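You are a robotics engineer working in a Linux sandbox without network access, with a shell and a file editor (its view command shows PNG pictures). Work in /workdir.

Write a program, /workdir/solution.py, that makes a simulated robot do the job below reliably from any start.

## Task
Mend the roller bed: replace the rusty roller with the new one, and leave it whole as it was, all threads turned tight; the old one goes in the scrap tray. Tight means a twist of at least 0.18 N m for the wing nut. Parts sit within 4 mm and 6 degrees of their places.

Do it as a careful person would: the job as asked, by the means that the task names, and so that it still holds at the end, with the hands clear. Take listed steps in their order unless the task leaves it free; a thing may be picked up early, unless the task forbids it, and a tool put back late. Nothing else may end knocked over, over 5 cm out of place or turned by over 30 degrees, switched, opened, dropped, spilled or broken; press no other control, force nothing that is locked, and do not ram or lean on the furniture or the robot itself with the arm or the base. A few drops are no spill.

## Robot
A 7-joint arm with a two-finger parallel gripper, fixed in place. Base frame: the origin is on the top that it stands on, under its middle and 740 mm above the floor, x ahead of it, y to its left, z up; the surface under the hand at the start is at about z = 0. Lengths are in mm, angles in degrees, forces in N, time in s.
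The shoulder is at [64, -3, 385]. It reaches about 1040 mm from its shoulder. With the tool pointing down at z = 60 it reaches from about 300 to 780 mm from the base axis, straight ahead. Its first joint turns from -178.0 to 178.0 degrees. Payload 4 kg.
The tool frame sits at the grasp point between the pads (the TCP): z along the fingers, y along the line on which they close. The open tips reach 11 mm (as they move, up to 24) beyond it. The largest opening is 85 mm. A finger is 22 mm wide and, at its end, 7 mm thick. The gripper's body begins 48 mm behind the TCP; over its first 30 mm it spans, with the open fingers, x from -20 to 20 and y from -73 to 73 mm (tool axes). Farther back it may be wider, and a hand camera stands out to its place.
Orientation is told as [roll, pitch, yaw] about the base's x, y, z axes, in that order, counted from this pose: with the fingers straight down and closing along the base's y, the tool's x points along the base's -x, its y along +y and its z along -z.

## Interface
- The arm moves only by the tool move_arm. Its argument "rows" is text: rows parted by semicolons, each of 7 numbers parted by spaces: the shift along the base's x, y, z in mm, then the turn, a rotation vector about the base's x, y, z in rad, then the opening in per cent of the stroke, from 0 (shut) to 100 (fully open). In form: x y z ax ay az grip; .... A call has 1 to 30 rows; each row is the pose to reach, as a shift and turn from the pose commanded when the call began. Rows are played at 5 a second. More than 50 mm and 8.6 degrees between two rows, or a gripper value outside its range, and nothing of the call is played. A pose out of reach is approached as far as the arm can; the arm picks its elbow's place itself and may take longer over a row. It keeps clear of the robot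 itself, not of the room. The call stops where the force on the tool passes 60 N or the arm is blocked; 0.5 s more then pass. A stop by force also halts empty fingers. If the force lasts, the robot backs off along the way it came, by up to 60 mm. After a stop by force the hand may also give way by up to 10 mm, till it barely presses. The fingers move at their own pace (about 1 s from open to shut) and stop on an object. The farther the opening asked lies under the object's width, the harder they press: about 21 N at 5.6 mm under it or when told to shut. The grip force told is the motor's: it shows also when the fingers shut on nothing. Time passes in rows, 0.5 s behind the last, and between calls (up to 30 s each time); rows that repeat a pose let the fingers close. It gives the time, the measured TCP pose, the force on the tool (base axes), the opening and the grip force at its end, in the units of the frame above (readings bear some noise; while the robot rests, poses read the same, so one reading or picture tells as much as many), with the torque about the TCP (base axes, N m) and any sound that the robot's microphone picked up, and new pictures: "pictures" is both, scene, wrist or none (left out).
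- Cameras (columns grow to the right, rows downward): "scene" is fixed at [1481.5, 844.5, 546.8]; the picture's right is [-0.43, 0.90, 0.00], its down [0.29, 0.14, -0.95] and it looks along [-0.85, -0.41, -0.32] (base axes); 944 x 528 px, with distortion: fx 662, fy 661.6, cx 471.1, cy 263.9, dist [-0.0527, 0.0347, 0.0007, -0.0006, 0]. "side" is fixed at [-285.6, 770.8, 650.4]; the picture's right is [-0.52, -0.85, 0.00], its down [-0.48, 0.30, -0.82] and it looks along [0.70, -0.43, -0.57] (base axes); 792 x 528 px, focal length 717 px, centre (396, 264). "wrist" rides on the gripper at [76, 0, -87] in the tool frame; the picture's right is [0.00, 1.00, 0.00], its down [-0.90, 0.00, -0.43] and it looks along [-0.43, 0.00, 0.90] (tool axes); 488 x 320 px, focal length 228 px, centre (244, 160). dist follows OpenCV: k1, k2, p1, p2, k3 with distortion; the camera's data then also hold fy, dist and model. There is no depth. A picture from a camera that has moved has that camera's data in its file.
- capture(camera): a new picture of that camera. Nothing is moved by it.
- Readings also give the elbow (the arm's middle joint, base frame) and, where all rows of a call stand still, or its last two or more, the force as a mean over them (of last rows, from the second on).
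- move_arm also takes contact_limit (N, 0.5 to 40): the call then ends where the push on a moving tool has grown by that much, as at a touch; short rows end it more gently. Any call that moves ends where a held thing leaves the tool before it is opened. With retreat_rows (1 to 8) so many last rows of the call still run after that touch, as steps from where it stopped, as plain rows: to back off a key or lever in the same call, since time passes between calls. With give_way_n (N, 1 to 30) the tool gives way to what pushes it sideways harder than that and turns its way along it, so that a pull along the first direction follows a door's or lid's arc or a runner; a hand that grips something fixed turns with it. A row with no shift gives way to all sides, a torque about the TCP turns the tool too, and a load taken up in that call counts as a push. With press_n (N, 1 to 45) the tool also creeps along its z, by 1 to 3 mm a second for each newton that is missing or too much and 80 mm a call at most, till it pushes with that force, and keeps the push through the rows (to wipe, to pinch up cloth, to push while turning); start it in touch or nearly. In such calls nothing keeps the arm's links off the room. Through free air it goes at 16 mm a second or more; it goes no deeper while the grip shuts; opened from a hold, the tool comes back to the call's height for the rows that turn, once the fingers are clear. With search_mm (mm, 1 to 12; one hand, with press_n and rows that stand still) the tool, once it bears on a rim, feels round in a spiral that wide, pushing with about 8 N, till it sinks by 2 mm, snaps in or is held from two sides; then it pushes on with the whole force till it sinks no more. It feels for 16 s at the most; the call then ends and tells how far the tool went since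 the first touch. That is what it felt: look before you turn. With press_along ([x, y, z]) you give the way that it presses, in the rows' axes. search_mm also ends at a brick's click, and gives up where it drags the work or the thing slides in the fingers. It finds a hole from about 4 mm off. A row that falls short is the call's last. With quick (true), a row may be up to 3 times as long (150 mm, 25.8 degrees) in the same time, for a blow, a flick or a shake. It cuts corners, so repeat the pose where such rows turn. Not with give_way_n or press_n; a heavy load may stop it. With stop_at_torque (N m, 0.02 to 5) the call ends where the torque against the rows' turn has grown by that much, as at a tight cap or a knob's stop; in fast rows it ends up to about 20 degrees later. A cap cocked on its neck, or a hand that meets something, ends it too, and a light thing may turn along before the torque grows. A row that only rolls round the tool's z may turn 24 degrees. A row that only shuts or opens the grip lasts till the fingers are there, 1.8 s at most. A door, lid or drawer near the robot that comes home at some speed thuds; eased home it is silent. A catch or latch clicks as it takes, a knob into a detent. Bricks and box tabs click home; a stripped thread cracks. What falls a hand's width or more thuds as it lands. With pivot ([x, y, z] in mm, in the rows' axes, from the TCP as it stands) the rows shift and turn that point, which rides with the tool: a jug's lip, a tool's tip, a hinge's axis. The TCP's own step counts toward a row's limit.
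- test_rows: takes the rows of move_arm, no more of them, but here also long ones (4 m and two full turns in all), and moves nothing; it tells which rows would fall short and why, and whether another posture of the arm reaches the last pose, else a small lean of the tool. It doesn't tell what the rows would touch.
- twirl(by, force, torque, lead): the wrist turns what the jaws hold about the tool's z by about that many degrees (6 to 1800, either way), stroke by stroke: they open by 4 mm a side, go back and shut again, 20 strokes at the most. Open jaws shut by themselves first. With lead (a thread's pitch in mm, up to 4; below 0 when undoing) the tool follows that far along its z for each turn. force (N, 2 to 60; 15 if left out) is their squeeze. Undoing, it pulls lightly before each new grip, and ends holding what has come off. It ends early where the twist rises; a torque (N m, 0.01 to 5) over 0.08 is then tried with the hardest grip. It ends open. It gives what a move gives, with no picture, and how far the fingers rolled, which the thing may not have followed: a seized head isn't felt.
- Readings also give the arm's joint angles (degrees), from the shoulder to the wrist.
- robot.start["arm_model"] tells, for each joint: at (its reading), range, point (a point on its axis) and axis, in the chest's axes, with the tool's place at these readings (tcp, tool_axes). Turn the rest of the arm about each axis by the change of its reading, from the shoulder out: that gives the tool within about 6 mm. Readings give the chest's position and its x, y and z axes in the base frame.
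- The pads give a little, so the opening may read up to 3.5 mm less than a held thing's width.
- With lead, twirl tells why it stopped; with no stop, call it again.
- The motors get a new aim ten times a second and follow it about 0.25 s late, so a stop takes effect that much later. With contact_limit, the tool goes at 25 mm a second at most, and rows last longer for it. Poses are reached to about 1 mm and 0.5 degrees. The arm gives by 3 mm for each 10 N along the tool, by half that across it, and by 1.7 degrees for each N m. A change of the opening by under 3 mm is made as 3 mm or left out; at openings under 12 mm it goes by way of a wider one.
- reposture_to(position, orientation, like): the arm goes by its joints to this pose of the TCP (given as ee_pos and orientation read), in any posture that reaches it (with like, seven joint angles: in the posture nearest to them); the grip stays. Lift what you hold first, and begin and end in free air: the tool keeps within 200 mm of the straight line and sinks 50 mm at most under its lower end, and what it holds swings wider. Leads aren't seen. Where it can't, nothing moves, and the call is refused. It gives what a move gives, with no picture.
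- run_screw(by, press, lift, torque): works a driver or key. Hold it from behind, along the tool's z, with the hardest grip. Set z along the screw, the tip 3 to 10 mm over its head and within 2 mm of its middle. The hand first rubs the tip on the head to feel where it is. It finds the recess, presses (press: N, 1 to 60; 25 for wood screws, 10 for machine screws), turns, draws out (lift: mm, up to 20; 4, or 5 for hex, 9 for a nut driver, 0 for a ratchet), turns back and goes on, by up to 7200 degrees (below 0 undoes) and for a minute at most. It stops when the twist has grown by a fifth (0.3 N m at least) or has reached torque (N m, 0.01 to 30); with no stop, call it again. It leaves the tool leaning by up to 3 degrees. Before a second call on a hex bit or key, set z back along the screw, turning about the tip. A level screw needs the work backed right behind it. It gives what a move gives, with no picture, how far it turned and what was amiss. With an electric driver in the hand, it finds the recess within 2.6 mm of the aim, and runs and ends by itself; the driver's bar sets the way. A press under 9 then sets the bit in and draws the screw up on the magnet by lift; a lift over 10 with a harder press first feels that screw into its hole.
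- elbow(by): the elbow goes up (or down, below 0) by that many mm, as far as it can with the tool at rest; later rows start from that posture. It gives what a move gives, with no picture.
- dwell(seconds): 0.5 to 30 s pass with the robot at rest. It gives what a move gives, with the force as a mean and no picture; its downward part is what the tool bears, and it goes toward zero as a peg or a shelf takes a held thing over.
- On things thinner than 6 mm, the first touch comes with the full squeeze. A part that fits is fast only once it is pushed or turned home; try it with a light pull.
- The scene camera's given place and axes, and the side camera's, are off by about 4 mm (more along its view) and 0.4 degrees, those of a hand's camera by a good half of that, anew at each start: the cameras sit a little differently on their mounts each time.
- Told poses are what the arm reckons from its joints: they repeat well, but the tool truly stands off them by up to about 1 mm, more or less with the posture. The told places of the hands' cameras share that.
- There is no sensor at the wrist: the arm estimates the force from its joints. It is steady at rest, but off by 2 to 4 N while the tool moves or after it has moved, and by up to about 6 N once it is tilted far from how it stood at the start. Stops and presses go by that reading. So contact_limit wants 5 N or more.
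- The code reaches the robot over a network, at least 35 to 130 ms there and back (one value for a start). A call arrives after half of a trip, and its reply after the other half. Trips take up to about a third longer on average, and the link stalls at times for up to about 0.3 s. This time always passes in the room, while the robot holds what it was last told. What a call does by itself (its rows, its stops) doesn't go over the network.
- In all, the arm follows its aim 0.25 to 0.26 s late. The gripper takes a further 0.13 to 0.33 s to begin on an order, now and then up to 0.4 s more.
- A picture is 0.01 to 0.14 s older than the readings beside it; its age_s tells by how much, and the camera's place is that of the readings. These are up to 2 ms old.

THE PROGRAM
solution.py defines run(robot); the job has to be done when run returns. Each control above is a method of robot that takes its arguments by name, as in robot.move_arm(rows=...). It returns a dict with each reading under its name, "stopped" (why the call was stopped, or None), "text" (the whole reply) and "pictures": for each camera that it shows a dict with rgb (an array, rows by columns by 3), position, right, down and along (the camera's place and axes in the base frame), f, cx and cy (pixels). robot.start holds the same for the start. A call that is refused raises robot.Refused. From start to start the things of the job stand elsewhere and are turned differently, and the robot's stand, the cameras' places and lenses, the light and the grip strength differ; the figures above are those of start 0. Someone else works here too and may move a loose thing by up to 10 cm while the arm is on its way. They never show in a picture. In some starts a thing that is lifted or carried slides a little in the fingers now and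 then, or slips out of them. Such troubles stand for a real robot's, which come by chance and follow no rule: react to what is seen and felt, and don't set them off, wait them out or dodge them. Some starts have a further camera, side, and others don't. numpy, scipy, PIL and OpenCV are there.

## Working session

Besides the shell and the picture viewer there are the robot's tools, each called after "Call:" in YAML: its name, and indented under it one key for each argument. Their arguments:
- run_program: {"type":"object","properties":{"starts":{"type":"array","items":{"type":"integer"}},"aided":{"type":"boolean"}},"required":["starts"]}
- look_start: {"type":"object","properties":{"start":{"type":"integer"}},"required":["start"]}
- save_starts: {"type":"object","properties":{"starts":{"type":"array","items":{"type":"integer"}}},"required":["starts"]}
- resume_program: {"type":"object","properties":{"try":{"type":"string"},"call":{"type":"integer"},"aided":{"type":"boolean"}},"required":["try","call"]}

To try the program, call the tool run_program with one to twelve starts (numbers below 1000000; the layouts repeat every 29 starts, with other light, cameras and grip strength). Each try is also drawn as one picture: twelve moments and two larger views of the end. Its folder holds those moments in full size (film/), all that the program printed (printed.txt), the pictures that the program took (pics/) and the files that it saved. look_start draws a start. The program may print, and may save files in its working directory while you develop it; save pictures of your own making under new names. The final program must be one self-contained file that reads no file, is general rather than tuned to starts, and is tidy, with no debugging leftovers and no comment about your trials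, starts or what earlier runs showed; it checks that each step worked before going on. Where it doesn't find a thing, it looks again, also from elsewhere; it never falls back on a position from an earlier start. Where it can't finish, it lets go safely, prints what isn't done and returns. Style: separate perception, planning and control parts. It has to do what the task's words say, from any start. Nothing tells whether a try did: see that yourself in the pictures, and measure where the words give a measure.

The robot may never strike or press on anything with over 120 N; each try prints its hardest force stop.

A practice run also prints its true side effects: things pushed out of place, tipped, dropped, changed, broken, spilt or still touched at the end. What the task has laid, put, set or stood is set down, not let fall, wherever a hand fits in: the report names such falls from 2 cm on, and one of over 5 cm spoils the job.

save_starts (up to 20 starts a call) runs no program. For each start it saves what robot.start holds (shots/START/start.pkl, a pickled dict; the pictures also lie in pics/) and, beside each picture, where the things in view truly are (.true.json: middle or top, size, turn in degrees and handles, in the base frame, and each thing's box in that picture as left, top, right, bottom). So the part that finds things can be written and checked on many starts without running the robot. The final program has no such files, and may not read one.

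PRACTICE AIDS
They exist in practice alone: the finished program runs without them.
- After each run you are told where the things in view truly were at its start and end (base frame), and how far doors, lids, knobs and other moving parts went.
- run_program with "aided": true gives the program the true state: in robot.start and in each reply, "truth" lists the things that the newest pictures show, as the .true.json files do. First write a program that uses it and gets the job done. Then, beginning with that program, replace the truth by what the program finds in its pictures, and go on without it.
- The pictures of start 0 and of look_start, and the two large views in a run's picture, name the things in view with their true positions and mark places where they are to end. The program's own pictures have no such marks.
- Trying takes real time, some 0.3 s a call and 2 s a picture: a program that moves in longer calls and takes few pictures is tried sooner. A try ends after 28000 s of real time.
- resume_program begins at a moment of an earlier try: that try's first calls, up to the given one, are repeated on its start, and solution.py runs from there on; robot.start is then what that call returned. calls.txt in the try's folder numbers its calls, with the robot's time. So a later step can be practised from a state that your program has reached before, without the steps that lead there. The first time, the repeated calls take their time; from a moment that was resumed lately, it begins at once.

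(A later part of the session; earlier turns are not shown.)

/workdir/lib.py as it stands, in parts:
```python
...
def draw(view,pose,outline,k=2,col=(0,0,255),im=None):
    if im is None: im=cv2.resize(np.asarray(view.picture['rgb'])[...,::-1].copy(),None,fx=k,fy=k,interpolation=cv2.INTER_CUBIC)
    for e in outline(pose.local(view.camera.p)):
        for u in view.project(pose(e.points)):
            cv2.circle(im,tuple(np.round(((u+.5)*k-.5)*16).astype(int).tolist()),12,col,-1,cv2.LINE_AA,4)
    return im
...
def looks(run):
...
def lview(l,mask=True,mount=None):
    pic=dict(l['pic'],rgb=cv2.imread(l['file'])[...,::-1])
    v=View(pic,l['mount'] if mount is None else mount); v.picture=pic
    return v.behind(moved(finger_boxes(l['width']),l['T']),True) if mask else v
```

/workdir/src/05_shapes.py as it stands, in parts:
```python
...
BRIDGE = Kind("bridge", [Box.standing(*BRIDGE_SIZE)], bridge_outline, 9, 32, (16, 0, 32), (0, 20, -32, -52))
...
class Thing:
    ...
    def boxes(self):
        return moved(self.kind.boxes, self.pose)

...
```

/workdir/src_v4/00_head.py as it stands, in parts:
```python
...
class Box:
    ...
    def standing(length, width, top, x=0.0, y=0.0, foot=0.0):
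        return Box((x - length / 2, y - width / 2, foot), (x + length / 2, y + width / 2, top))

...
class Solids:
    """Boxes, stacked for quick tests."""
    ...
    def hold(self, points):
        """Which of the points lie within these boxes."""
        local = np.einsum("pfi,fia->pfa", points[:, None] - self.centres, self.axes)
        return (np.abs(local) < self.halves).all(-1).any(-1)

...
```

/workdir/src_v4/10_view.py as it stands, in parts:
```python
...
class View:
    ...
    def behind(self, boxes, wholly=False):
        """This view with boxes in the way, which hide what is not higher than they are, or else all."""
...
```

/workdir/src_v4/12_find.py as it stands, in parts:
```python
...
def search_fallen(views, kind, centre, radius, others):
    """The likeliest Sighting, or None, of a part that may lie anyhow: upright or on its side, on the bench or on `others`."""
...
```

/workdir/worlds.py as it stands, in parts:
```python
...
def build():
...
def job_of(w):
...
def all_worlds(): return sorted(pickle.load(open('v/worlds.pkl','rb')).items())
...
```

Call:
run_program:
  starts: [135,136,137,138]
  aided: true

```text
start 135: the program ran to its end; ended at 862 s after 530 calls; force stops 0; side effects: none; picture: runs/050_start135/film.png
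truly, at the start (base frame, mm): roller middle [259.0, 655.0, 47.0], turned -135.0 degrees; roller middle [214.0, 609.0, 47.0], turned -135.0 degrees; new roller middle [370.0, 737.0, 27.0], turned -135.0 degrees; roller middle [123.0, 519.0, 47.0], turned -135.0 degrees; side guide middle [124.0, 654.0, 68.0], turned -135.0 degrees; side guide middle [258.0, 520.0, 68.0], turned -135.0 degrees; gauge bridge middle [191.0, 587.0, 97.0], turned -135.0 degrees; wing nut middle [124.0, 654.0, 123.0], turned -135.0 degrees; wing nut middle [258.0, 520.0, 123.0], turned -135.0 degrees; rusty roller middle [168.0, 564.0, 47.0], turned -135.0 degrees; bed scrap top [28.0, 312.0, 4.0], turned -105.0 degrees; scrap tray middle [28.0, 312.0, 20.0], turned -105.0 degrees; leaflet middle [471.0, 404.0, 133.0], turned -121.0 degrees
truly, at the end (base frame, mm): roller middle [259.0, 655.0, 47.0], turned -135.0 degrees; roller middle [214.0, 609.0, 47.0], turned -135.0 degrees; new roller middle [370.0, 737.0, 27.0], turned -135.0 degrees; roller middle [123.0, 519.0, 47.0], turned -135.0 degrees; side guide middle [63.0, 436.0, 14.0], turned -30.0 degrees; side guide middle [207.0, 299.0, 14.0], turned -105.0 degrees; gauge bridge middle [311.0, 435.0, 15.0], turned -17.0 degrees; wing nut middle [39.0, 635.0, 11.0], turned -45.0 degrees; wing nut middle [390.0, 531.0, 11.0], turned -135.0 degrees; rusty roller middle [-26.0, 415.0, 19.0], turned -104.0 degrees; bed scrap top [28.0, 312.0, 4.0], turned -105.0 degrees; scrap tray middle [28.0, 312.0, 20.0], turned -105.0 degrees
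Stopped: the hand cannot get at the rusty roller. Not done: lay the rusty roller in the scrap tray.
FLIP; stand_up bridge #203; locate bridge #233; side; FLIP; stand_up bridge #260; locate bridge #288; up; stand_up bridge #311; locate bridge #352; stand_up bridge #376; locate bridge #408; REPOSTURE #444; WALL; locate rusty roller #519; get_free rusty roller #528; back #528 calls 531 t 862.1

start 136: the program ran to its end; ended at 507 s after 277 calls; force stops 0; side effects: none; picture: runs/050_start136/film.png
truly, at the start (base frame, mm): roller middle [236.0, 335.0, 47.0], turned 45.0 degrees; roller middle [281.0, 380.0, 47.0], turned 45.0 degrees; new roller middle [197.0, 253.0, 22.0], turned 54.0 degrees; roller middle [372.0, 471.0, 47.0], turned 45.0 degrees; side guide middle [371.0, 336.0, 68.0], turned 45.0 degrees; side guide middle [237.0, 470.0, 68.0], turned 45.0 degrees; gauge bridge middle [304.0, 403.0, 97.0], turned 45.0 degrees; wing nut middle [371.0, 336.0, 123.0], turned 45.0 degrees; wing nut middle [237.0, 470.0, 123.0], turned 45.0 degrees; rusty roller middle [327.0, 426.0, 47.0], turned 45.0 degrees; bed scrap top [488.0, 729.0, 4.0], turned 63.0 degrees; leaflet middle [67.0, 647.0, 133.0], turned 50.0 degrees
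truly, at the end (base frame, mm): roller middle [236.0, 335.0, 47.0], turned 45.0 degrees; roller middle [281.0, 380.0, 47.0], turned 45.0 degrees; new roller middle [197.0, 253.0, 22.0], turned 54.0 degrees; roller middle [372.0, 471.0, 47.0], turned 45.0 degrees; side guide middle [371.0, 336.0, 68.0], turned 45.0 degrees; side guide middle [237.0, 470.0, 68.0], turned 45.0 degrees; gauge bridge middle [-31.0, 348.0, 16.0], turned -82.0 degrees; wing nut middle [360.0, 251.0, 11.0], turned 135.0 degrees; wing nut middle [72.0, 435.0, 11.0], turned 45.0 degrees; rusty roller middle [327.0, 426.0, 47.0], turned 45.0 degrees; bed scrap top [488.0, 729.0, 4.0], turned 63.0 degrees; leaflet middle [67.0, 647.0, 133.0], turned 50.0 degrees
Stopped: there is no room to stand the bridge up. Not done: flip; again; take off a side guide; take off a side guide; wall; lay the rusty roller in the scrap tray.
FLIP; stand_up bridge #209; locate bridge #238; side; FLIP; stand_up bridge #253; back #275 calls 278 t 507.1

start 137: the program ran to its end; ended at 671 s after 374 calls; force stops 0; side effects: none; picture: runs/050_start137/film.png
truly, at the start (base frame, mm): roller middle [655.0, -117.0, 47.0], turned 135.0 degrees; roller middle [610.0, -72.0, 47.0], turned 135.0 degrees; new roller middle [661.0, -235.0, 19.0], turned -39.0 degrees; roller middle [519.0, 19.0, 47.0], turned 135.0 degrees; side guide middle [654.0, 18.0, 68.0], turned 135.0 degrees; side guide middle [520.0, -116.0, 68.0], turned 135.0 degrees; gauge bridge middle [587.0, -49.0, 97.0], turned 135.0 degrees; wing nut middle [654.0, 18.0, 123.0], turned 135.0 degrees; wing nut middle [520.0, -116.0, 123.0], turned 135.0 degrees; rusty roller middle [564.0, -27.0, 47.0], turned 135.0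 degrees; bed scrap top [418.0, 149.0, 4.0], turned 143.0 degrees; leaflet middle [324.0, -265.0, 133.0], turned 137.0 degrees
truly, at the end (base frame, mm): roller middle [655.0, -117.0, 47.0], turned 135.0 degrees; roller middle [610.0, -72.0, 47.0], turned 135.0 degrees; new roller middle [661.0, -235.0, 19.0], turned -39.0 degrees; roller middle [519.0, 19.0, 47.0], turned 135.0 degrees; side guide middle [654.0, 18.0, 68.0], turned 135.0 degrees; side guide middle [520.0, -116.0, 68.0], turned 135.0 degrees; gauge bridge middle [660.0, -121.0, 97.0], turned 134.0 degrees; wing nut middle [635.0, 103.0, 11.0], turned -134.0 degrees; wing nut middle [547.0, -289.0, 11.0], turned 135.0 degrees; rusty roller middle [564.0, -27.0, 47.0], turned 135.0 degrees; bed scrap top [418.0, 149.0, 4.0], turned 143.0 degrees
Stopped: the hand cannot get at the bridge. Not done: again; take off a side guide; take off a side guide; wall; lay the rusty roller in the scrap tray.
FLIP; stand_up bridge #211; locate bridge #235; side; FLIP; stand_up bridge #252; locate bridge #272; up; stand_up bridge #287; locate bridge #310; stand_up bridge #325; locate bridge #353; REPOSTURE #372; stand_up bridge #373; get_free bridge #373; back #373 calls 375 t 671.1

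start 138: the program ran to its end; ended at 721 s after 387 calls; force stops 0; side effects: none; picture: runs/050_start138/film.png
truly, at the start (base frame, mm): roller middle [655.0, -117.0, 47.0], turned 135.0 degrees; roller middle [610.0, -72.0, 47.0], turned 135.0 degrees; new roller middle [737.0, -228.0, 27.0], turned 135.0 degrees; roller middle [519.0, 19.0, 47.0], turned 135.0 degrees; side guide middle [654.0, 18.0, 68.0], turned 135.0 degrees; side guide middle [520.0, -116.0, 68.0], turned 135.0 degrees; gauge bridge middle [587.0, -49.0, 97.0], turned 135.0 degrees; wing nut middle [654.0, 18.0, 123.0], turned 135.0 degrees; wing nut middle [520.0, -116.0, 123.0], turned 135.0 degrees; rusty roller middle [564.0, -27.0, 47.0], turned 135.0 degrees; bed scrap top [365.0, 133.0, 4.0], turned 141.0 degrees; leaflet middle [308.0, -268.0, 133.0], turned 132.0 degrees
truly, at the end (base frame, mm): roller middle [655.0, -117.0, 47.0], turned 135.0 degrees; roller middle [610.0, -72.0, 47.0], turned 135.0 degrees; new roller middle [737.0, -228.0, 27.0], turned 135.0 degrees; roller middle [519.0, 19.0, 47.0], turned 135.0 degrees; side guide middle [654.0, 18.0, 68.0], turned 135.0 degrees; side guide middle [520.0, -116.0, 68.0], turned 135.0 degrees; gauge bridge middle [659.0, -121.0, 97.0], turned 137.0 degrees; wing nut middle [635.0, 102.0, 11.0], turned -135.0 degrees; wing nut middle [548.0, -313.0, 11.0], turned 135.0 degrees; rusty roller middle [564.0, -27.0, 47.0], turned 135.0 degrees; bed scrap top [365.0, 133.0, 4.0], turned 141.0 degrees
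Stopped: the hand cannot get at the bridge. Not done: again; take off a side guide; take off a side guide; wall; lay the rusty roller in the scrap tray.
FLIP; stand_up bridge #210; locate bridge #241; side; FLIP; stand_up bridge #256; locate bridge #276; up; stand_up bridge #291; locate bridge #316; stand_up bridge #331; back #335; locate bridge #336; stand_up bridge #345; locate bridge #368; REPOSTURE #385; stand_up bridge #386; get_free bridge #386; back #386 calls 388 t 720.8
```

```bash
cd /workdir && grep -n "stand_up bridge #287" -A70 runs/050_start137/log.txt | cut -c1-220
```

```text
98:> stand_up bridge #287
99-  > take bridge #287
100-    still_there #291 True q0.95 [ 582.9 -474.     0.5][  0.    0.  155.5] ERR [0.9 1.1 0.5] yaw -0.5 tilt 180
101-    still_there #294 True q1.00 [ 582.8 -474.     0.2][  0.    0.  155.5] ERR [0.8 1.  0.2] yaw -0.5 tilt 180
102-    inspect #296 False q0.00 [ 0.2  0.1 25.8][  -0.2   -0.3 -180. ] ERR [-0.2  0.   0.2] yaw 0.5 tilt 180
103-    > lift  #296
104-      inspect #298 False q0.00 [ 0.2  0.1 25.8][  -0.2   -0.3 -180. ] ERR [ 0.5  0.2 -0. ] yaw 0.5 tilt 180
105-  #307 t551 [ 674.3 -135.2  108. ] F [1.9, 2.2, -1.6] Tz -0.37 w 32.1 stopped in row 2: the force on the tool changed by as much as was asked; the commanded pose now lies on the ro 
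106-  > locate bridge #310
107-    = TOPPLED [ 668.9 -130.7   82.3][ 0.7 -0.1 47.5] ERR [0.1 0.1 0.3] yaw 16.5 tilt 90
108-> stand_up bridge #325
109-  > take bridge #325
110-    still_there #329 True q1.00 [ 668.7 -130.5   82.3][ 0.7 -0.1 47.4] ERR [-0.2  0.3  0.3] yaw 16.4 tilt 90
111-    still_there #332 True q1.00 [ 668.9 -130.7   82.3][ 0.7 -0.1 47.4] ERR [0.1 0.1 0.3] yaw 16.4 tilt 90
112-    inspect #334 False q0.00 [ 0.1 -8.9 44.5][ 0.   0.1 -0.1] ERR [1.  0.2 0.3] yaw -7.7 tilt 90
113-    > lift  #334
114-      inspect #336 False q0.00 [ 0.1 -8.9 44.5][ 0.   0.1 -0.1] ERR [ 0.2  0.6 -0. ] yaw -7.6 tilt 90
115-  #350 t620 [ 654.4 -115.6  124.8] F [3.0, 1.9, -0.3] Tz -0.54 w 12.0 stopped in row 2: the force on the tool changed by as much as was asked; the commanded pose now lies on the ro 
116-  > locate bridge #353
117-    SHORT #366 [ 609.8 -102.5  189.7][-179.9    0.    32.5] t: 644.8 | ee_pos: [609.8, -102.5, 189.7] | orientation: [-0.1, 0.0, -147.5] | force: [3.3, 1.7, 2.0] | wrist_torque: [-0.21, 0.46, -0.1] | gripper_width: 8
118-    = TOPPLED [ 617.  -108.4   -0. ][ 0.   0.  44.3] ERR [-43.   12.6 -81. ] yaw 0.3 tilt 0
119-> stand_up bridge #373
120-  > take bridge #373
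121-    > get_free bridge #373
122-    ! Trouble('the hand cannot get at the bridge')
123-  ! Trouble('the hand cannot get at the bridge')
124-> back_off  #373
```

View /workdir/runs/050_start137/film.png

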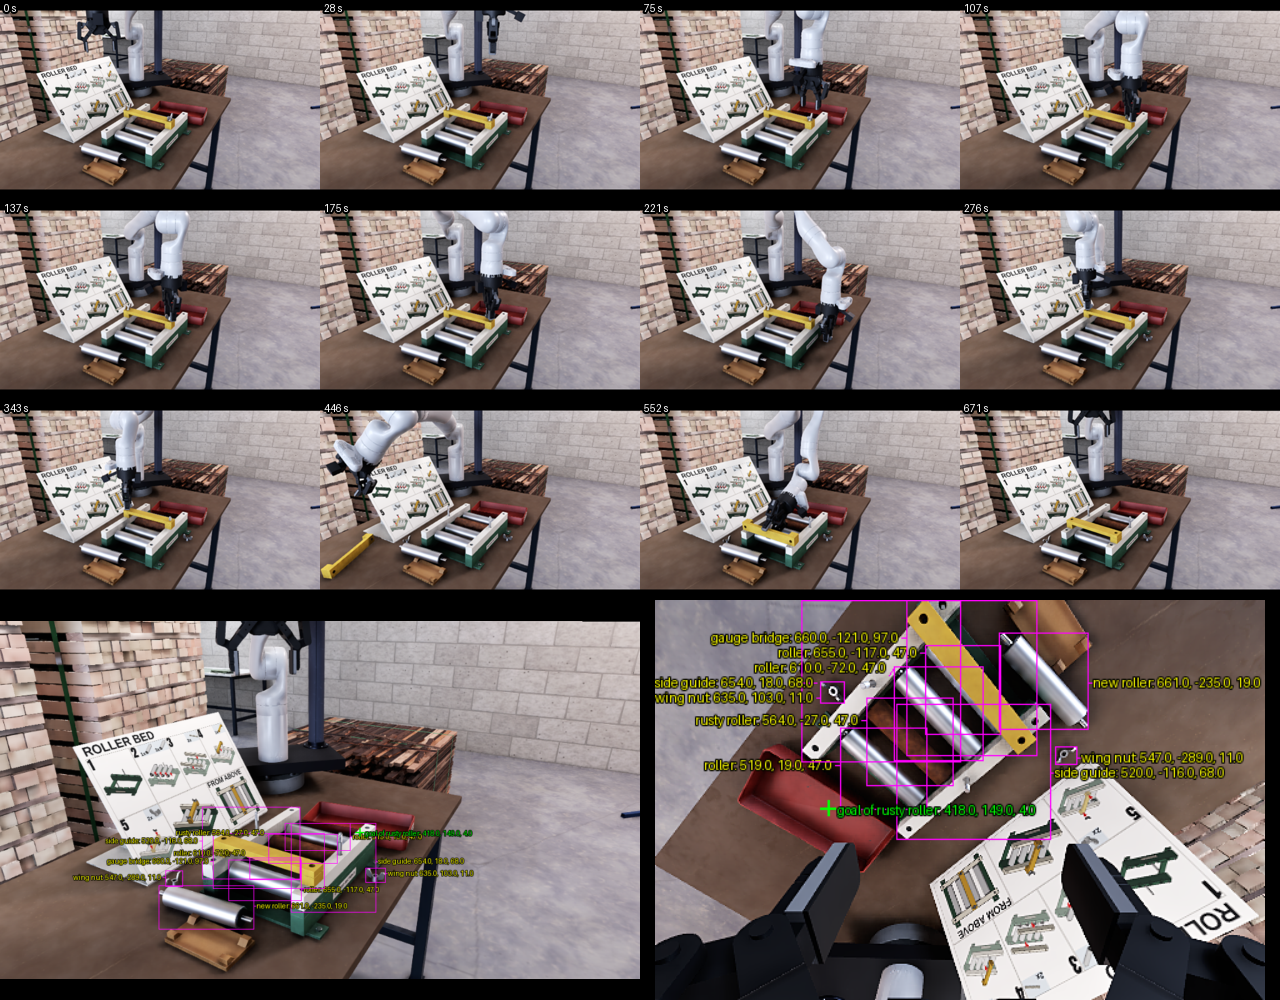

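```bash
cd /workdir && cat src/10_view.py src/11_fit.py src/12_find.py
```

```text
# ======================================================================================
# Perception: pictures
# ======================================================================================

def ramp(value, low, high):
    return np.clip((value - low) / (high - low), 0.0, 1.0)


def band(value, low, high, soft):
    return ramp(value, low - soft, low) * ramp(value, high + soft, high)


def read(image, pixels):
    """Values of an image at pixels; those of its border outside it."""
    flat = pixels.reshape(-1, 2).astype(np.float32)
    padded = np.pad(flat, ((0, 1024 - len(flat) % 1024), (0, 0))).reshape(-1, 1024, 2)
    values = cv2.remap(image, padded, None, cv2.INTER_LINEAR, borderMode=cv2.BORDER_REPLICATE)
    return values.reshape((-1,) + image.shape[2:])[:len(flat)].reshape(pixels.shape[:-1] + image.shape[2:])


class View:
    """A picture with its camera. `mount` corrects the told place of the camera.

    `cover` holds for each pixel the height up to which known things hide what lies that way.
    """

    TONES = {"white": [(0.1, 0.3, 0.6)], "yellow": [(0.5, 0.5, -1.0)], "steel": [(-0.6, 0.3, 1.0)],
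             "rust": [(2.5, -1.5, -1.0), (0.0, 10.0, -10.0)], "wood": [(1.5, -0.6, -0.9)], "red": [(1.0, -0.7, -0.3)]}
    OPEN, HIDDEN = -50.0, 5000.0

    def __init__(self, picture, mount=np.zeros(6)):
        self.rgb = np.asarray(picture["rgb"], np.float32) / 255
        axes = np.column_stack([picture[k] for k in ("right", "down", "along")])
        self.told = Pose(picture["position"], Rotation.from_matrix(axes).as_matrix())
        self.set_mount(mount)
        self.focal = np.array([picture["f"], picture.get("fy", picture["f"])])
        self.centre = np.array([picture["cx"], picture["cy"]]) - 0.5
        self.dist = np.array(picture["dist"], float)[:5] if "dist" in picture else None
        inside = np.full(np.subtract(self.rgb.shape[:2], 2), self.OPEN, np.float32)
        self.cover = np.pad(inside, 1, constant_values=self.HIDDEN)
        self._tones, self._colours = {}, {}

    def set_mount(self, mount):
        self.mount, self.camera = mount, self.told.nudged(mount)

    def behind(self, boxes, wholly=False):
        """This view with boxes in the way, which hide what is not higher than they are, or else all."""
        view = copy.copy(self)
        view.cover = self.cover.copy()
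        for points in sorted((box.points(5) for box in boxes), key=lambda points: points[:, 2].max()):
            top = self.HIDDEN if wholly else points[:, 2].max() + 3
            points = points[self.camera.local(points)[:, 2] > 10]
            if len(points):
                cv2.fillConvexPoly(view.cover, cv2.convexHull(np.round(self.project(points)).astype(np.int32)), top)
        view.cover = np.maximum(view.cover, self.cover)
        return view

    def project(self, points):
        """Pixels of points; those behind the camera land far outside the picture."""
        q = self.camera.local(points)
        depth = np.where(q[..., 2] > 1, q[..., 2], np.nan)
        x, y = q[..., 0] / depth, q[..., 1] / depth
        if self.dist is not None:
            k1, k2, p1, p2, k3 = self.dist
            r2 = x * x + y * y
            gain = 1 + r2 * (k1 + r2 * (k2 + r2 * k3))
            x, y = (x * gain + 2 * p1 * x * y + p2 * (r2 + 2 * x * x),
                    y * gain + p1 * (r2 + 2 * y * y) + 2 * p2 * x * y)
        pixels = np.stack([x, y], -1) * self.focal + self.centre
        return np.clip(np.nan_to_num(pixels, nan=-1e4), -1e4, 1e4)

    def on_plane(self, pixels, z):
        """Where the rays of pixels meet a level plane."""
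        xy = (np.asarray(pixels, float).reshape(-1, 2) - self.centre) / self.focal
        if self.dist is not None:
            xy = cv2.undistortPoints(xy[:, None], np.eye(3), self.dist)[:, 0]
        rays = np.column_stack([xy, np.ones(len(xy))]) @ self.camera.R.T
        return self.camera.p + rays * (z - self.camera.p[2]) / np.minimum(rays[:, 2:], -1e-3)

    def sample(self, image, points):
        return read(image, self.project(points))

    def sees(self, points):
        return self.sample(self.cover, points) < points[..., 2]

    def tone(self, name):
        """A grey picture in which things of one kind stand out bright: the least of some mixes of red, green and blue."""
        if name not in self._tones:
            self._tones[name] = np.min([self.rgb @ np.float32(weights) for weights in self.TONES[name]], 0)
        return self._tones[name]

    def colour(self, name):
        """How well each pixel has a named colour, from 0 to 1."""
        if not self._colours:
            hue, sat, val = cv2.split(cv2.cvtColor(cv2.GaussianBlur(self.rgb, (0, 0), 0.7), cv2.COLOR_RGB2HSV))
            hue = wrap(hue)
            self._colours.update(yellow=band(hue, 36, 58, 6) * ramp(sat, 0.3, 0.45) * ramp(val, 0.2, 0.35),
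                                 rust=band(hue, 8, 28, 5) * ramp(sat, 0.45, 0.58) * ramp(val, 0.1, 0.18),
                                 white=ramp(sat, 0.25, 0.15) * ramp(val, 0.45, 0.65))
        return self._colours[name].astype(np.float32)


def colour_share(views, name, points):
    """For sets of points (last but one axis), the mean of a colour in the view that shows most of it."""
    return np.max([(view.sample(view.colour(name), points) * view.sees(points)).mean(-1) for view in views], 0)


def blobs(mask, least):
    """Pixel lists (column, row) of the connected patches of a mask, largest first."""
    count, labels, stats, _ = cv2.connectedComponentsWithStats(mask.astype(np.uint8))
    order = sorted(range(1, count), key=lambda i: -stats[i, cv2.CC_STAT_AREA])
    return [np.argwhere(labels == i)[:, ::-1] for i in order if stats[i, cv2.CC_STAT_AREA] >= least]


# ======================================================================================
# Perception: finding a shape and fitting its edges
# ======================================================================================

def climb(score, start, steps, rounds):
    """Improve a level pose (x, y, yaw) by ever finer searches around it."""
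    best, steps = np.array(start, float), np.array(steps, float)
    around = grid(*[np.arange(-2, 3)] * 3)
    for _ in range(rounds):
        poses = best + around * steps
        values = score(poses) - 1e-6 * np.abs(around).sum(1)
        best, steps = poses[np.argmax(values)], steps / 2
    return best, float(values.max())


def spot(views, kind, centres, rest, count):
    """The poses near the given centres at which a thing's outline best fits the pictures.

    `rest` is the thing's pose over a level frame on the bench.
    """
    groups = [edges.moved(rest) for edges in kind.outline(np.array([0.0, 0.0, 1e5]))]
    points, outs = (np.concatenate(parts) for parts in zip(*[(edges.points, edges.outs) for edges in groups]))

    def score(poses, step, most):
        some = np.unique(np.linspace(0, len(points) - 1, most).astype(int))
        inner, outer = (placed(poses, points[some] + way * step * outs[some]) for way in (-1, 1))
        total = 0.0
        for view in views:
            image, pixels = view.tone(groups[0].tone), view.project(inner)
            fall = read(image, pixels) - view.sample(image, outer)
            total += ((ramp(fall, 0.02, 0.15) - 0.35) * (read(view.cover, pixels) < inner[..., 2])).mean(1)
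        return total

    grain = kind.grain
    steps = np.array([grain, grain, np.degrees(grain / kind.reach)])
    poses = with_yaws(centres, np.arange(0, 180 if kind.symmetric else 360, 1.5 * steps[2]))
    scores = np.concatenate([score(poses[i:i + 4000], grain, 32) for i in range(0, len(poses), 4000)])
    found = []
    while len(found) < count and scores.max() > 0:
        start = poses[np.argmax(scores)]
        scores[np.linalg.norm(poses[:, :2] - start[:2], axis=1) < 3 * grain] = 0
        start, _ = climb(lambda p: score(p, 0.6 * grain, 120), start, steps / 2, 2)
        found.append(climb(lambda p: score(p, 0.3 * grain, 120), start, steps / 4, 2)[0])
    return [Pose.flat(*pose) @ rest for pose in found]


def match_edges(view, pose, edges, span):
    """For the edge points in sight: the points, where the picture's edge lies, its normal and its strength."""
    seen = edges.moved(pose)
    pixels = view.project(seen.points)
    run = view.project(seen.points + 0.5 * seen.runs) - pixels
    run /= np.linalg.norm(run, axis=1, keepdims=True) + 1e-9
    normal = run[:, ::-1] * (1, -1)
    normal *= np.sign(np.sum(normal * (view.project(seen.points + 0.5 * seen.outs) - pixels), 1))[:, None]
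    keep = np.max([read(view.cover, pixels + k * normal) for k in (-2, 2)], 0) < seen.points[:, 2]
    pixels, run, normal = pixels[keep], run[keep], normal[keep]
    steps = np.arange(-span - 1, span + 1.1, 0.5)
    lines = pixels[:, None] + steps[:, None] * normal[:, None]
    profile = np.mean([read(view.tone(edges.tone), lines + k * run[:, None]) for k in (-0.7, 0, 0.7)], 0)
    fall, steps = profile[:, :-2] - profile[:, 2:], steps[1:-1]
    peak = 1 + np.argmax((fall * np.exp(-0.5 * (steps / span) ** 2))[:, 1:-1], 1)
    before, top, after = (fall[np.arange(len(peak)), peak + k] for k in (-1, 0, 1))
    offset = steps[peak] + np.clip(0.25 * (after - before) / np.maximum(2 * top - before - after, 1e-6), -0.5, 0.5)
    return edges.points[keep], pixels + offset[:, None] * normal, normal, ramp(top, 0.015, 0.08)


def fit_edges(views, outline, pose, slack, spans=(8, 4, 2), mount_slack=None, fewest=2):
    """Refine a pose, and on request the camera mount that the views share, by the thing's edges.

    `outline(eye)` gives the thing's Edges; the slacks are the expected errors along and about each axis.
    Returns the pose and how well the pictures bear it out, from 0 to 1; -1 with under `fewest` Edges in sight.
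    """
    scale = np.r_[slack, np.zeros(6) if mount_slack is None else mount_slack]
    free, state, mount = np.flatnonzero(scale), np.zeros(12), views[0].mount

    def apply(values):
        for view in views if mount_slack is not None else ():
            view.set_mount(mount + values[6:])
        return pose.nudged(values[:6])

    def misses(values):
        at = apply(values)
        return np.concatenate([np.sum((view.project(at(points)) - found) * normal, 1)
                               for view, (points, found, normal, _) in matches])

    for span in spans:
        at = apply(state)
        matches = [(view, match_edges(view, at, edges, span))
                   for view in views for edges in outline(at.local(view.camera.p)) if len(edges.points)]
        matches = [(view, match) for view, match in matches if len(match[0]) >= 5]
        if len(matches) < fewest:
            return at, -1.0
        strength = np.concatenate([match[3] for _, match in matches])
        for tolerance in (span / 2, span / 4, span / 4):
            miss = misses(state)
            slopes = np.column_stack([(misses(state + 0.01 * np.eye(12)[i]) - miss) / 0.01 for i in free])
            weighted = slopes.T * strength / (1 + (miss / tolerance) ** 2) ** 2
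            prior = scale[free] ** -2.0
            state[free] -= np.linalg.solve(weighted @ slopes + np.diag(prior), weighted @ miss + prior * state[free])
    borne_out = (np.abs(misses(state)) < 1.3) & (strength > 0.25)
    groups = np.split(borne_out, np.cumsum([len(match[0]) for _, match in matches])[:-1])
    return apply(state), float(np.mean([group.mean() for group in groups]))


# ======================================================================================
# Perception: the things of the job
# ======================================================================================

FAINT, SURE, CLEAR = 0.56, 0.68, 0.85     # qualities of a fit: worth a closer look, enough to go by, beyond doubt
MOUNT_SLACK = (2.5, 2.5, 2.5, 0.3, 0.3, 0.3)


def spot_bed(views):
    """Rough poses that the whole bed may have, the likeliest first, from its bridge and guides."""
    bridge = grid([-9, 9], np.linspace(-80, 80, 9), [BRIDGE_TOP - 4])
    beside = grid([-45, 45], np.linspace(-60, 60, 4), [BRIDGE_TOP + 12])
    along = np.r_[np.linspace(-142, -40, 5), np.linspace(40, 142, 5)]
    guides = grid(along, [-RAIL_Y, RAIL_Y], [GUIDE_TOP - 3])
    outside = np.r_[grid(along, [-RAIL_Y - 30, RAIL_Y + 30], [GUIDE_TOP]),
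                    grid([-170, 170], [-RAIL_Y, RAIL_Y], [GUIDE_TOP])]

    def score(view, poses):
        def share(name, points):
            return colour_share([view], name, placed(poses, points))
        return (share("yellow", bridge) + share("white", guides)
                - 0.3 * share("yellow", beside) - 0.5 * share("white", outside)) / 2

    found = []
    for view in views:
        for blob in blobs(view.colour("yellow") > 0.5, 60)[:4]:
            centre = view.on_plane(blob, BRIDGE_TOP - 5).mean(0)
            if 200 < np.hypot(*centre[:2]) < 1000:
                poses = with_yaws(disc(centre, 60, 12), np.arange(0, 180, 5))
                start = poses[np.argmax(score(view, poses))]
                found.append(climb(lambda p: score(view, p), start, (6, 6, 2.5), 4))
    found.sort(key=lambda f: -f[1])
    return [Pose.flat(*pose) for pose, quality in found if quality > 0.45]


def find_bed(view):
    """The bed's pose in one view from above, or None."""
    for rough in spot_bed([view]):
        pose, quality = fit_edges([view], bed_outline, rough, (10, 10, 3, 0, 0, 5), spans=(8, 6, 4, 2))
        if quality > 0.5:
            return pose.at_height(0)
    return None


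def calibrate(views, bed):
    """The bed's exact pose and the hand camera's mount, from views of the bed from several sides."""
    bed, quality = fit_edges(views, bed_outline, bed, (5, 5, 1, 0, 0, 2), mount_slack=MOUNT_SLACK)
    if quality < 0.55:
        raise Trouble("the bed does not look as it should")
    return bed, views[0].mount


def find_rusty_slot(views, bed):
    """Where along the bed the rusty roller lies."""
    tops = np.array([grid(x + np.array([-8, 0, 8]), np.linspace(-60, 60, 9), [SLOT_Z + 17]) for x in SLOTS_X])
    rust = colour_share(views, "rust", bed(tops))
    if rust.max() < 0.3:
        raise Trouble("no roller of the bed looks rusty")
    return SLOTS_X[int(np.argmax(rust))]


def find_wings(view, seat):
    """The way in which the wings of a nut on its stud point: their upper rims show as lines of steel."""
    yaws, contrast = np.arange(0.0, 180.0, 3.0), 0.0
    rims = grid(np.r_[np.linspace(-17, -10, 5), np.linspace(10, 17, 5)], [0], [seat.p[2]])
    rims[:, 2] += np.interp(np.abs(rims[:, 0]), (HUB_RADIUS, 13.8), (HUB_TOP, NUT_SIZE[2]))
    lines = [placed(with_yaws(seat.p[None], yaws), rims + (0, across, 0)) for across in (-3.5, 0, 3.5)]
    for image in (view.tone("steel"), -view.tone("yellow")):
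        left, middle, right = (view.sample(image, points) for points in lines)
        contrast += np.clip(middle - np.maximum(left, right), 0, 0.2).mean(1)
    return float(yaws[np.argmax(contrast)])


@dataclass
class Sighting:
    """How a thing may lie, and how well the pictures bear that out."""
    quality: float
    kind: Kind
    pose: Pose


def lying_slack(kind):
    """How far off a thing that lies somewhere may be from a first guess."""
    return (8, 8, 6, 0, 2, 5) if kind.round else (8, 8, 0.5, 0, 0, 8)


def sightings(views, kind, centre, radius, rest=Pose(), slack=None, count=4):
    """How a thing may lie within a radius of a point, the likeliest first."""
    guesses = spot(views[:3], kind, disc(centre, radius, 1.25 * kind.grain), rest.raised(kind.lying_z), count)
    fits = [fit_edges(views, kind.outline, guess, slack or lying_slack(kind), (10, 6, 4, 2) if slack else (6, 4, 2))
            for guess in guesses]
    return sorted((Sighting(quality, kind, pose) for pose, quality in fits), key=lambda seen: -seen.quality)


def search(views, kind, centre, radius, least=SURE):
    """The pose of a thing that stands on the bench within a radius of a point, or None."""
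    return next((seen.pose for seen in sightings(views, kind, centre, radius) if seen.quality > least), None)


def has_its_colour(views, seen):
    """Whether a sighting has the colour of its kind. Steel has none of its own."""
    groups = seen.kind.outline(np.array([0.0, 0.0, 1e5]))
    if groups[0].tone not in ("white", "yellow", "rust"):
        return True
    points = seen.pose(np.concatenate([edges.points - 3 * edges.outs for edges in groups]))
    shares = np.concatenate([view.sample(view.colour(groups[0].tone), points)[view.sees(points)] for view in views])
    return shares.sum() >= 0.2 * len(shares)


def can_lie_so(seen, others):
    """Whether a sighting keeps out of the other things and, if it is a nut above the bench, has one of them under it."""
    afloat = seen.kind.small and seen.pose.p[2] > 10 and not others.hold(seen.pose(grid([-8, 0, 8], [-8, 0, 8], [-6, -12]))).any()
    return not afloat and others.hold(seen.pose(seen.kind.core)).mean() < 0.15


def search_fallen(views, kind, centre, radius, others):
    """The likeliest Sighting, or None, of a part that may lie anyhow: upright or on its side, on the bench or on `others`."""
    if kind is NUT:
        rests, slack = [Pose((0, 0, z)) for z in (8, 54, 82, 112)], (8, 8, 5, 0, 0, 8)
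    else:
        rests = [Pose((0, 0, z), turn("y", pitch)) for z, pitch in
                 ((0, 0), (30, 0), (60, 0), (25, -11), (25, 11), (45, -22), (45, 22), (65, -11), (65, 11))]
        slack = (10, 10, 15, 0 if kind.round else 6, 10, 8)
    best, most = None, 0.0
    for raised, guesses in enumerate([[()], [(rest, slack, 2) for rest in rests]]):
        for way, guess in itertools.product([kind] + TOPPLED.get(kind, []), guesses):
            for seen in sightings(views, way, centre, radius, *guess):
                merit = seen.quality - 0.06 * raised - 0.06 * (way is not kind and kind is not NUT)
                if merit > most and has_its_colour(views, seen) and can_lie_so(seen, others):
                    best, most = seen, merit
        if best and best.quality > CLEAR:
            break
    if best and not kind.round and best.pose.p[2] < 4 and best.pose.tilt < 8:
        level_pose = Pose.flat(*best.pose.p[:2], best.pose.yaw)
        best.pose = fit_edges(views, best.kind.outline, level_pose, lying_slack(kind))[0]
    return best


def recheck(views, kind, pose):
    """The exact pose of a thing that should lie about here, or None if it is seen not to."""
    seen, quality = fit_edges(views, kind.outline, pose, lying_slack(kind), fewest=1)
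    if quality > 0.6:
        return seen
    return pose if quality < 0 or (kind.small and quality > 0.25) else None


def find_in_hand(view, tool, kind, hold):
    """The pose of a held thing in the tool's frame, where it may have slid from `hold`; None if unclear.

    A nut is too small to show its height or tilt, so only its place and turn are fitted.
    """
    if kind is NUT:
        slack, starts = (3, 0.5, 0, 0, 0, 10), [hold.turned("z", wrap(hold.yaw, 180) + yaw) for yaw in (0, -22, 22)]
    else:
        slack = (5, 0.5, 3, 0, 4, 0.7)
        starts = [Pose((along, 0, down), turn("y", tilt)) @ hold
                  for tilt, along, down in itertools.product((0, -8, 8, -16, 16, -25, 25, -35, 35), (0, -5, 5, -10, 10), (0, 6))]
    best, most = None, SURE
    for start in starts:
        pose, quality = fit_edges([view], kind.outline, tool @ start, slack)
        if quality > most:
            best, most = tool.inverse() @ pose, quality
        if most > CLEAR:
            break
    return best


class Bench:
    """A map of the bench top around the bed: how far it reaches and where it was seen bare."""

    CELL, REACH = 4.0, 560.0

    def __init__(self, views, bed):
        self.corner = bed.p[:2] - self.REACH
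        offsets = np.arange(0, 2 * self.REACH, self.CELL)
        points = grid(self.corner[0] + offsets, self.corner[1] + offsets, [0]).reshape(len(offsets), -1, 3)
        points = points.transpose(1, 0, 2)
        bare = np.zeros(points.shape[:2], bool)
        guides = bed(grid([-110, -80, -50, 50, 80, 110], [-RAIL_Y, RAIL_Y], [GUIDE_TOP]))
        for view in views:
            if view.sees(guides).sum() >= 3:
                white = np.median(view.sample(view.rgb, guides[view.sees(guides)]), 0)
                red, green, blue = np.moveaxis(view.sample(cv2.blur(view.rgb, (3, 3)), points) / white + 0.01, -1, 0)
                warmth = np.log(red / blue)
                bare |= view.sees(points) & (warmth > 0.14) & (warmth < 0.65) & (red > green) & (red > 0.08) & (red < 0.7)
        self.bare = ndimage.binary_closing(ndimage.binary_opening(bare, iterations=2), iterations=2)
        patches = blobs(self.bare, 300)
        if not patches:
            raise Trouble("no free bench is in sight")
        self.top = np.zeros(bare.shape, np.uint8)
        cv2.fillConvexPoly(self.top, cv2.convexHull(np.concatenate(patches).astype(np.int32)), 1)
        self.edge = self.distance_map(self.top)

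    def cells(self, points):
        return (points[..., :2] - self.corner) / self.CELL

    def at(self, values, points):
        """What a map holds under points."""
        return read(values.astype(np.float32), self.cells(points))

    def distance_map(self, inside):
        """For each cell, how far it lies within a region."""
        return (ndimage.distance_transform_edt(np.pad(inside, 1))[1:-1, 1:-1] - 0.5) * self.CELL

    def room_map(self, boxes):
        """For each cell, how far it lies from the boxes, seen from above."""
        free = np.ones(self.top.shape, np.uint8)
        for box in boxes:
            cv2.fillConvexPoly(free, cv2.convexHull(np.round(self.cells(box.points())).astype(np.int32)), 0)
        return self.distance_map(free)
```

```bash
cd /workdir && cat lib.py t45.py worlds.py; grep -n "stand_up bridge #291" -A50 runs/050_start138/log.txt | cut -c1-200
```

```text
import glob,pickle,numpy as np,cv2,time,util,mont
exec(''.join(open(f).read() for f in sorted(glob.glob('/workdir/src/*.py'))),globals())
def surveys():
    for f in sorted(glob.glob('/workdir/runs/01[34]_start*/survey.pkl')):
        yield int(f.split('start')[1].split('/')[0]),pickle.load(open(f,'rb'))
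def tr(T,name): return [t for t in T if t['name']==name]
def draw(view,pose,outline,k=2,col=(0,0,255),im=None):
    if im is None: im=cv2.resize(np.asarray(view.picture['rgb'])[...,::-1].copy(),None,fx=k,fy=k,interpolation=cv2.INTER_CUBIC)
    for e in outline(pose.local(view.camera.p)):
        for u in view.project(pose(e.points)):
            cv2.circle(im,tuple(np.round(((u+.5)*k-.5)*16).astype(int).tolist()),12,col,-1,cv2.LINE_AA,4)
    return im
def sview(d,mount=np.zeros(6)):
    T=tool_pose(d['reading'])
    return View(d['pic'],mount).behind(moved(finger_boxes(d['reading']['gripper_width']),T),True)
import os
def fitted():
    if os.path.exists('/workdir/v/fitted.pkl'): F=pickle.load(open('/workdir/v/fitted.pkl','rb'))
    else: F={}
    for i,S in surveys():
        if i not in F:
            vs=[sview(d) for d in S['data']]
            r1,q1=fit_edges(vs[:1],bed_outline,spot_bed(vs[:1])[0],(10,10,0,0,0,5))
            p,q=fit_edges(vs,bed_outline,r1,(5,5,1,.2,.2,2),mount_slack=(2.5,2.5,2.5,.3,.3,.3))
            F[i]=(p.p,p.R,vs[0].mount); pickle.dump(F,open('/workdir/v/fitted.pkl','wb'))
        T=util.load(i)[1]+[t for d in S['data'] for t in d['truth']]; p=Pose(*F[i][:2])
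        if p.local(tr(T,'rusty roller')[0]['centre'])[0]<0: p=p@Pose.flat(0,0,180)
        yield i,S,[sview(d,F[i][2]) for d in S['data']],p,T
def looks(run):
    d=sorted(glob.glob('/workdir/runs/%s*'%run))[0]
    L=pickle.load(open(d+'/looks.pkl','rb'))
    F=sorted(glob.glob(d+'/pics/*_wrist.png'),key=lambda f:int(os.path.basename(f).split('_')[0]))
    F=[f for f in F if not os.path.basename(f).startswith('000')]
    F=F[len(F)-len(L):] if len(F)>len(L) else F
    for l,f in zip(L,F):
        l['file']=f; l['T']=Pose(*l['tool'])
    return {l['n']:l for l in L}
def lview(l,mask=True,mount=None):
    pic=dict(l['pic'],rgb=cv2.imread(l['file'])[...,::-1])
    v=View(pic,l['mount'] if mount is None else mount); v.picture=pic
    return v.behind(moved(finger_boxes(l['width']),l['T']),True) if mask else v
from lib import *
L=looks('048_start130')
up=TOPPLED[BRIDGE][1]; print(tipping_drop(up,usual_hold(up)), tipping_cost(up,usual_hold(up)), 180-tipping_hold(up,usual_hold(up)).tilt)
far=Solids([Box.standing(1,1,1,x=5000)])
def rep(run,ns,c,r):
    L=looks(run); V=[lview(L[n]) for n in ns]
    for k in [BRIDGE]+TOPPLED[BRIDGE]:
        s=sightings(V,k,np.array(c),r); print('   ',k.standing and round(k.standing.tilt),[round(x.quality,2) for x in s][:2],end='')
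    s=search_fallen(V,BRIDGE,np.array(c),r,far); print(' ->',s.kind.standing and round(s.kind.standing.tilt),round(s.quality,2),s.pose.p.round(1))
rep('048_start130',[414],(60,375,0),170); rep('048_start130',[421,423,414],(60,375,0),60)
import re
for f in sorted(glob.glob('runs/0[34]*/log.txt')):
    s=open(f).read()
    for m in list(re.finditer(r'> locate bridge #(\d+)\n\s*= (TOPPLED)? ?\[([^\]]*)\].*tilt (\d+)\n.*#(\d+)',s))[:2]:
        run=f.split('/')[1]; L=looks(run); ns=[n for n in L if int(m[1])<n<=int(m[5])]
        print(run,'true',m[4],end=''); rep(run,ns[-2:]+ns[-3:-2],np.array(m[3].split(),float)*(1,1,0),60)
from lib import *
import re,sys
np.set_printoptions(precision=0,suppress=True,linewidth=200)
KINDS={k.name:k for k in (LEAFLET,TRAY,NEW_ROLLER,REST)}
def build():
    W=pickle.load(open('v/worlds.pkl','rb')) if os.path.exists('v/worlds.pkl') else {}
    for d in sorted(glob.glob('runs/0[2-9]*_start*/looks.pkl'))[::-1]:
        run=d.split('/')[1]; s=int(run.split('start')[1])
        if s in W or run<'025': continue
        log=open('runs/%s/log.txt'%run).read(); m=re.search(r'> remove wing nut #(\d+)',log)
        if not m or 'mount' not in log: continue
        f=lambda t:np.array([float(v) for v in t.split()])
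        P=lambda m:Pose(f(m[0]),Rotation.from_euler('xyz',f(m[1]),degrees=True).as_matrix())
        L=looks(run); ns=[n for n in sorted(L) if n<=int(m.group(1))]
        bed=P(re.search(r'= \[([^\]]*)\]\[([^\]]*)\] mount',log).groups())
        vs=[lview(L[n],mount=L[ns[-1]]['mount']) for n in ns[1:6]]
        th={}
        for k in list(KINDS)+['rusty roller']:
            m=re.search(r'    %s \[([^\]]*)\]\[([^\]]*)\] ->'%k,log)
            if m: p=P(m.groups()); th[k]=(p.p,p.R)
        W[s]=dict(bed=(bed.p,bed.R),things=th,bare=Bench(vs,bed).bare,run=run)
    pickle.dump(W,open('v/worlds.pkl','wb'))
def job_of(w):
    job=Job.__new__(Job); job.world=World(); bed=Pose(*w['bed'])
    import lib
    lib.find_rusty_slot=lambda v,b:32.0*np.sign(b.local(w['things']['rusty roller'][0])[0])
    job.find_around_bed=lambda v,k,needed:Thing(k,Pose(*w['things'][k.name])) if k.name in w['things'] else None
    job.take_stock(None,bed)
    b=Bench.__new__(Bench); b.corner=bed.p[:2]-b.REACH; b.bare=w['bare']; b.top=np.zeros(b.bare.shape,np.uint8)
    cv2.fillConvexPoly(b.top,cv2.convexHull(np.concatenate(blobs(b.bare,300)).astype(np.int32)),1)
    b.edge=b.distance_map(b.top); job.world.bench=b
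    job.frame=bed if bed.local(job.tray.pose.p)[0]>0 else bed.turned('z',180)
    return job
def all_worlds(): return sorted(pickle.load(open('v/worlds.pkl','rb')).items())
def plot(job,extra=[],paths=[]):
    w=job.world; X,Y=np.meshgrid(np.arange(-560,560,2),np.arange(500,-260,-2)); P=job.frame(np.stack([X,Y,0*X],-1))
    im=np.full((380,560,3),255,np.uint8); c=w.bench.cells(P)
    im[read(w.bench.top,c)>0]=(225,225,225); im[read(w.bench.bare.astype(np.uint8),c)>0]=(200,235,200)
    f=lambda P:((job.frame.local(P)[:,:2]*(1,-1)+(560,500))/2).astype(np.int32)
    cv2.line(im,(0,350),(560,350),(0,0,0))
    for b in w.boxes(): cv2.polylines(im,[cv2.convexHull(f(b.points()))],True,(90,90,90))
    for b in extra: cv2.polylines(im,[cv2.convexHull(f(b.points()))],True,(0,0,255),2)
    for p in paths: cv2.polylines(im,[f(np.array(p))],False,(255,0,0),1)
    for r in (262,720): cv2.circle(im,tuple(f(SHOULDER[None])[0].tolist()),r//2,(255,180,120))
    return im
if __name__=='__main__': build(); print([(s,s%29) for s,_ in all_worlds()])
101:> stand_up bridge #291
102-  > take bridge #291
103-    still_there #295 True q0.91 [ 595.7 -474.     1.2][  0.    0.  154.7] 
104-    still_there #298 True q1.00 [ 595.5 -474.3    1. ][  0.    0.  154.7] 
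105-    inspect #300 False q0.00 [ 0.1  0.4 26.1][ -0.    0.2 180. ] ERR [ 1.6 -1.4  1.1] yaw -0.3 tilt 180
106-    > lift  #300
107-      inspect #302 False q0.00 [ 0.1  0.4 26.1][ -0.    0.2 180. ] ERR [ 1.1 -1.2  0.8] yaw -0.3 tilt 180
108-  #311 t571 [ 673.3 -135.5  110. ] F [-0.6, 0.1, 1.6] Tz 0.35 w 32.0 stopped in row 2: the force on the tool changed by as much as was asked; the commanded pose now lies on the ro 
109-  #312 t572 [ 673.3 -135.3  110. ] F [-0.6, 0.0, 0.9] Tz 0.34 w 32.0 stopped in row 1: the force on the tool changed by as much as was asked; the commanded pose now lies on the ro 
110-  #313 t573 [ 672.8 -134.9  109.8] F [-1.1, 0.7, 1.5] Tz 0.14 w 32.0 stopped in row 1: the force on the tool changed by as much as was asked; the commanded pose now lies on the ro 
111-  > locate bridge #316
112-    = TOPPLED [ 677.1 -136.7   73.1][ 0.4 -3.3 44.7] ERR [ 0.6  3.5 -8.9] yaw -0.3 tilt 90
113-> stand_up bridge #331
114-  > take bridge #331
115-    still_there #335 False q0.52 [ 677.1 -136.7   73.1][ 0.4 -3.3 44.7] ERR [ 0.6  3.5 -8.9] yaw -0.3 tilt 90
116-    ! Lost('the bridge is not where it should be')
117-  ! Lost('the bridge is not where it should be')
118-> back_off  #335
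119-> locate bridge #336
120-  = TOPPLED [ 676.7 -141.1   82.2][ 0.1  0.4 45.3] ERR [ 0.8 -0.   0.2] yaw 0.3 tilt 90
121-> stand_up bridge #345
122-  > take bridge #345
123-    still_there #349 True q0.98 [ 677.2 -139.7   82.3][ 0.1  0.4 45.5] ERR [1.3 1.3 0.3] yaw 0.5 tilt 90
124-    still_there #352 True q1.00 [ 677.4 -139.9   82.4][ 0.1  0.4 45.4] ERR [1.5 1.1 0.4] yaw 0.4 tilt 90
125-    inspect #354 False q0.00 [ 0.1 -8.8 43.8][-0.1 -0.  -0.1] ERR [1.5 1.1 0.4] yaw 0.4 tilt 90
126-    > lift  #354
127-      inspect #356 False q0.00 [ 0.1 -8.8 43.8][-0.1 -0.  -0.1] ERR [1.3 1.4 0.2] yaw -14.6 tilt 90
128-  > locate bridge #368
129-    SHORT #381 [ 658.1 -111.9  251.9][180.    0.   22.6] t: 695.1 | ee_pos: [658.1, -111.9, 251.9] | orientation: [0.0, 0.0, -157.4] | force: [-2.1, 0.2, -0.3] | wrist_torque: [-0.01, -0.5, 0.18] 
130-    = TOPPLED [620.4 -90.1  -0. ][ 0.  0. 46.] ERR [-38.6  30.9 -81. ] yaw -1.0 tilt 0
131-> stand_up bridge #386
132-  > take bridge #386
133-    > get_free bridge #386
134-    ! Trouble('the hand cannot get at the bridge')
135-  ! Trouble('the hand cannot get at the bridge')
136-> back_off  #386
```

```bash
cd /workdir && cat > t47.py <<'E'
from lib import *
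import worlds
np.set_printoptions(precision=1,suppress=True,linewidth=200)
worlds.build(); W=dict(worlds.all_worlds())
ims=[]
for run,s,a,b in (('050_start137',137,353,373),('050_start138',138,368,386)):
    job=worlds.job_of(W[s]); L=looks(run); ns=[n for n in L if a<n<=b]; print(ns)
    bx=job.world.boxes(job.bridge,*job.nuts); others=Solids(bx)
    V=[lview(L[n]).behind(bx) for n in ns]
    c=np.array([660,-121,0.])
    for name,vs,r in (('first',V[:1],170),('all',V[1:3]+V[:1],60)):
        sg=search_fallen(vs,BRIDGE,c,r,others); print(name,sg.quality,sg.kind.standing and sg.kind.standing.tilt,sg.pose.p,sg.pose.yaw,others.hold(sg.pose(sg.kind.core)).mean())
    for v in V: ims.append(draw(v,sg.pose,sg.kind.outline,k=1))
while len(ims)%3: ims.append(0*ims[0])
cv2.imwrite('v/a.png',np.vstack([np.hstack(ims[i:i+3]) for i in range(0,len(ims),3)]))
E
python3 t47.py
```

```text
[362, 365]
first 0.7952380952380952 89.99999999999999 [651.3 -62.3  -0. ] 44.46330733862829 0.1111111111111111
all 1.0 None [ 660.2 -120.6   82.4] 44.21376946368543 0.0
[377, 380]
first 0.8541666666666666 None [ 658.7 -110.7   62.8] 45.22208058430759 0.1412894375857339
all 1.0 89.99999999999999 [628.2 -82.1  -0. ] 45.87967270600012 0.1111111111111111
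```

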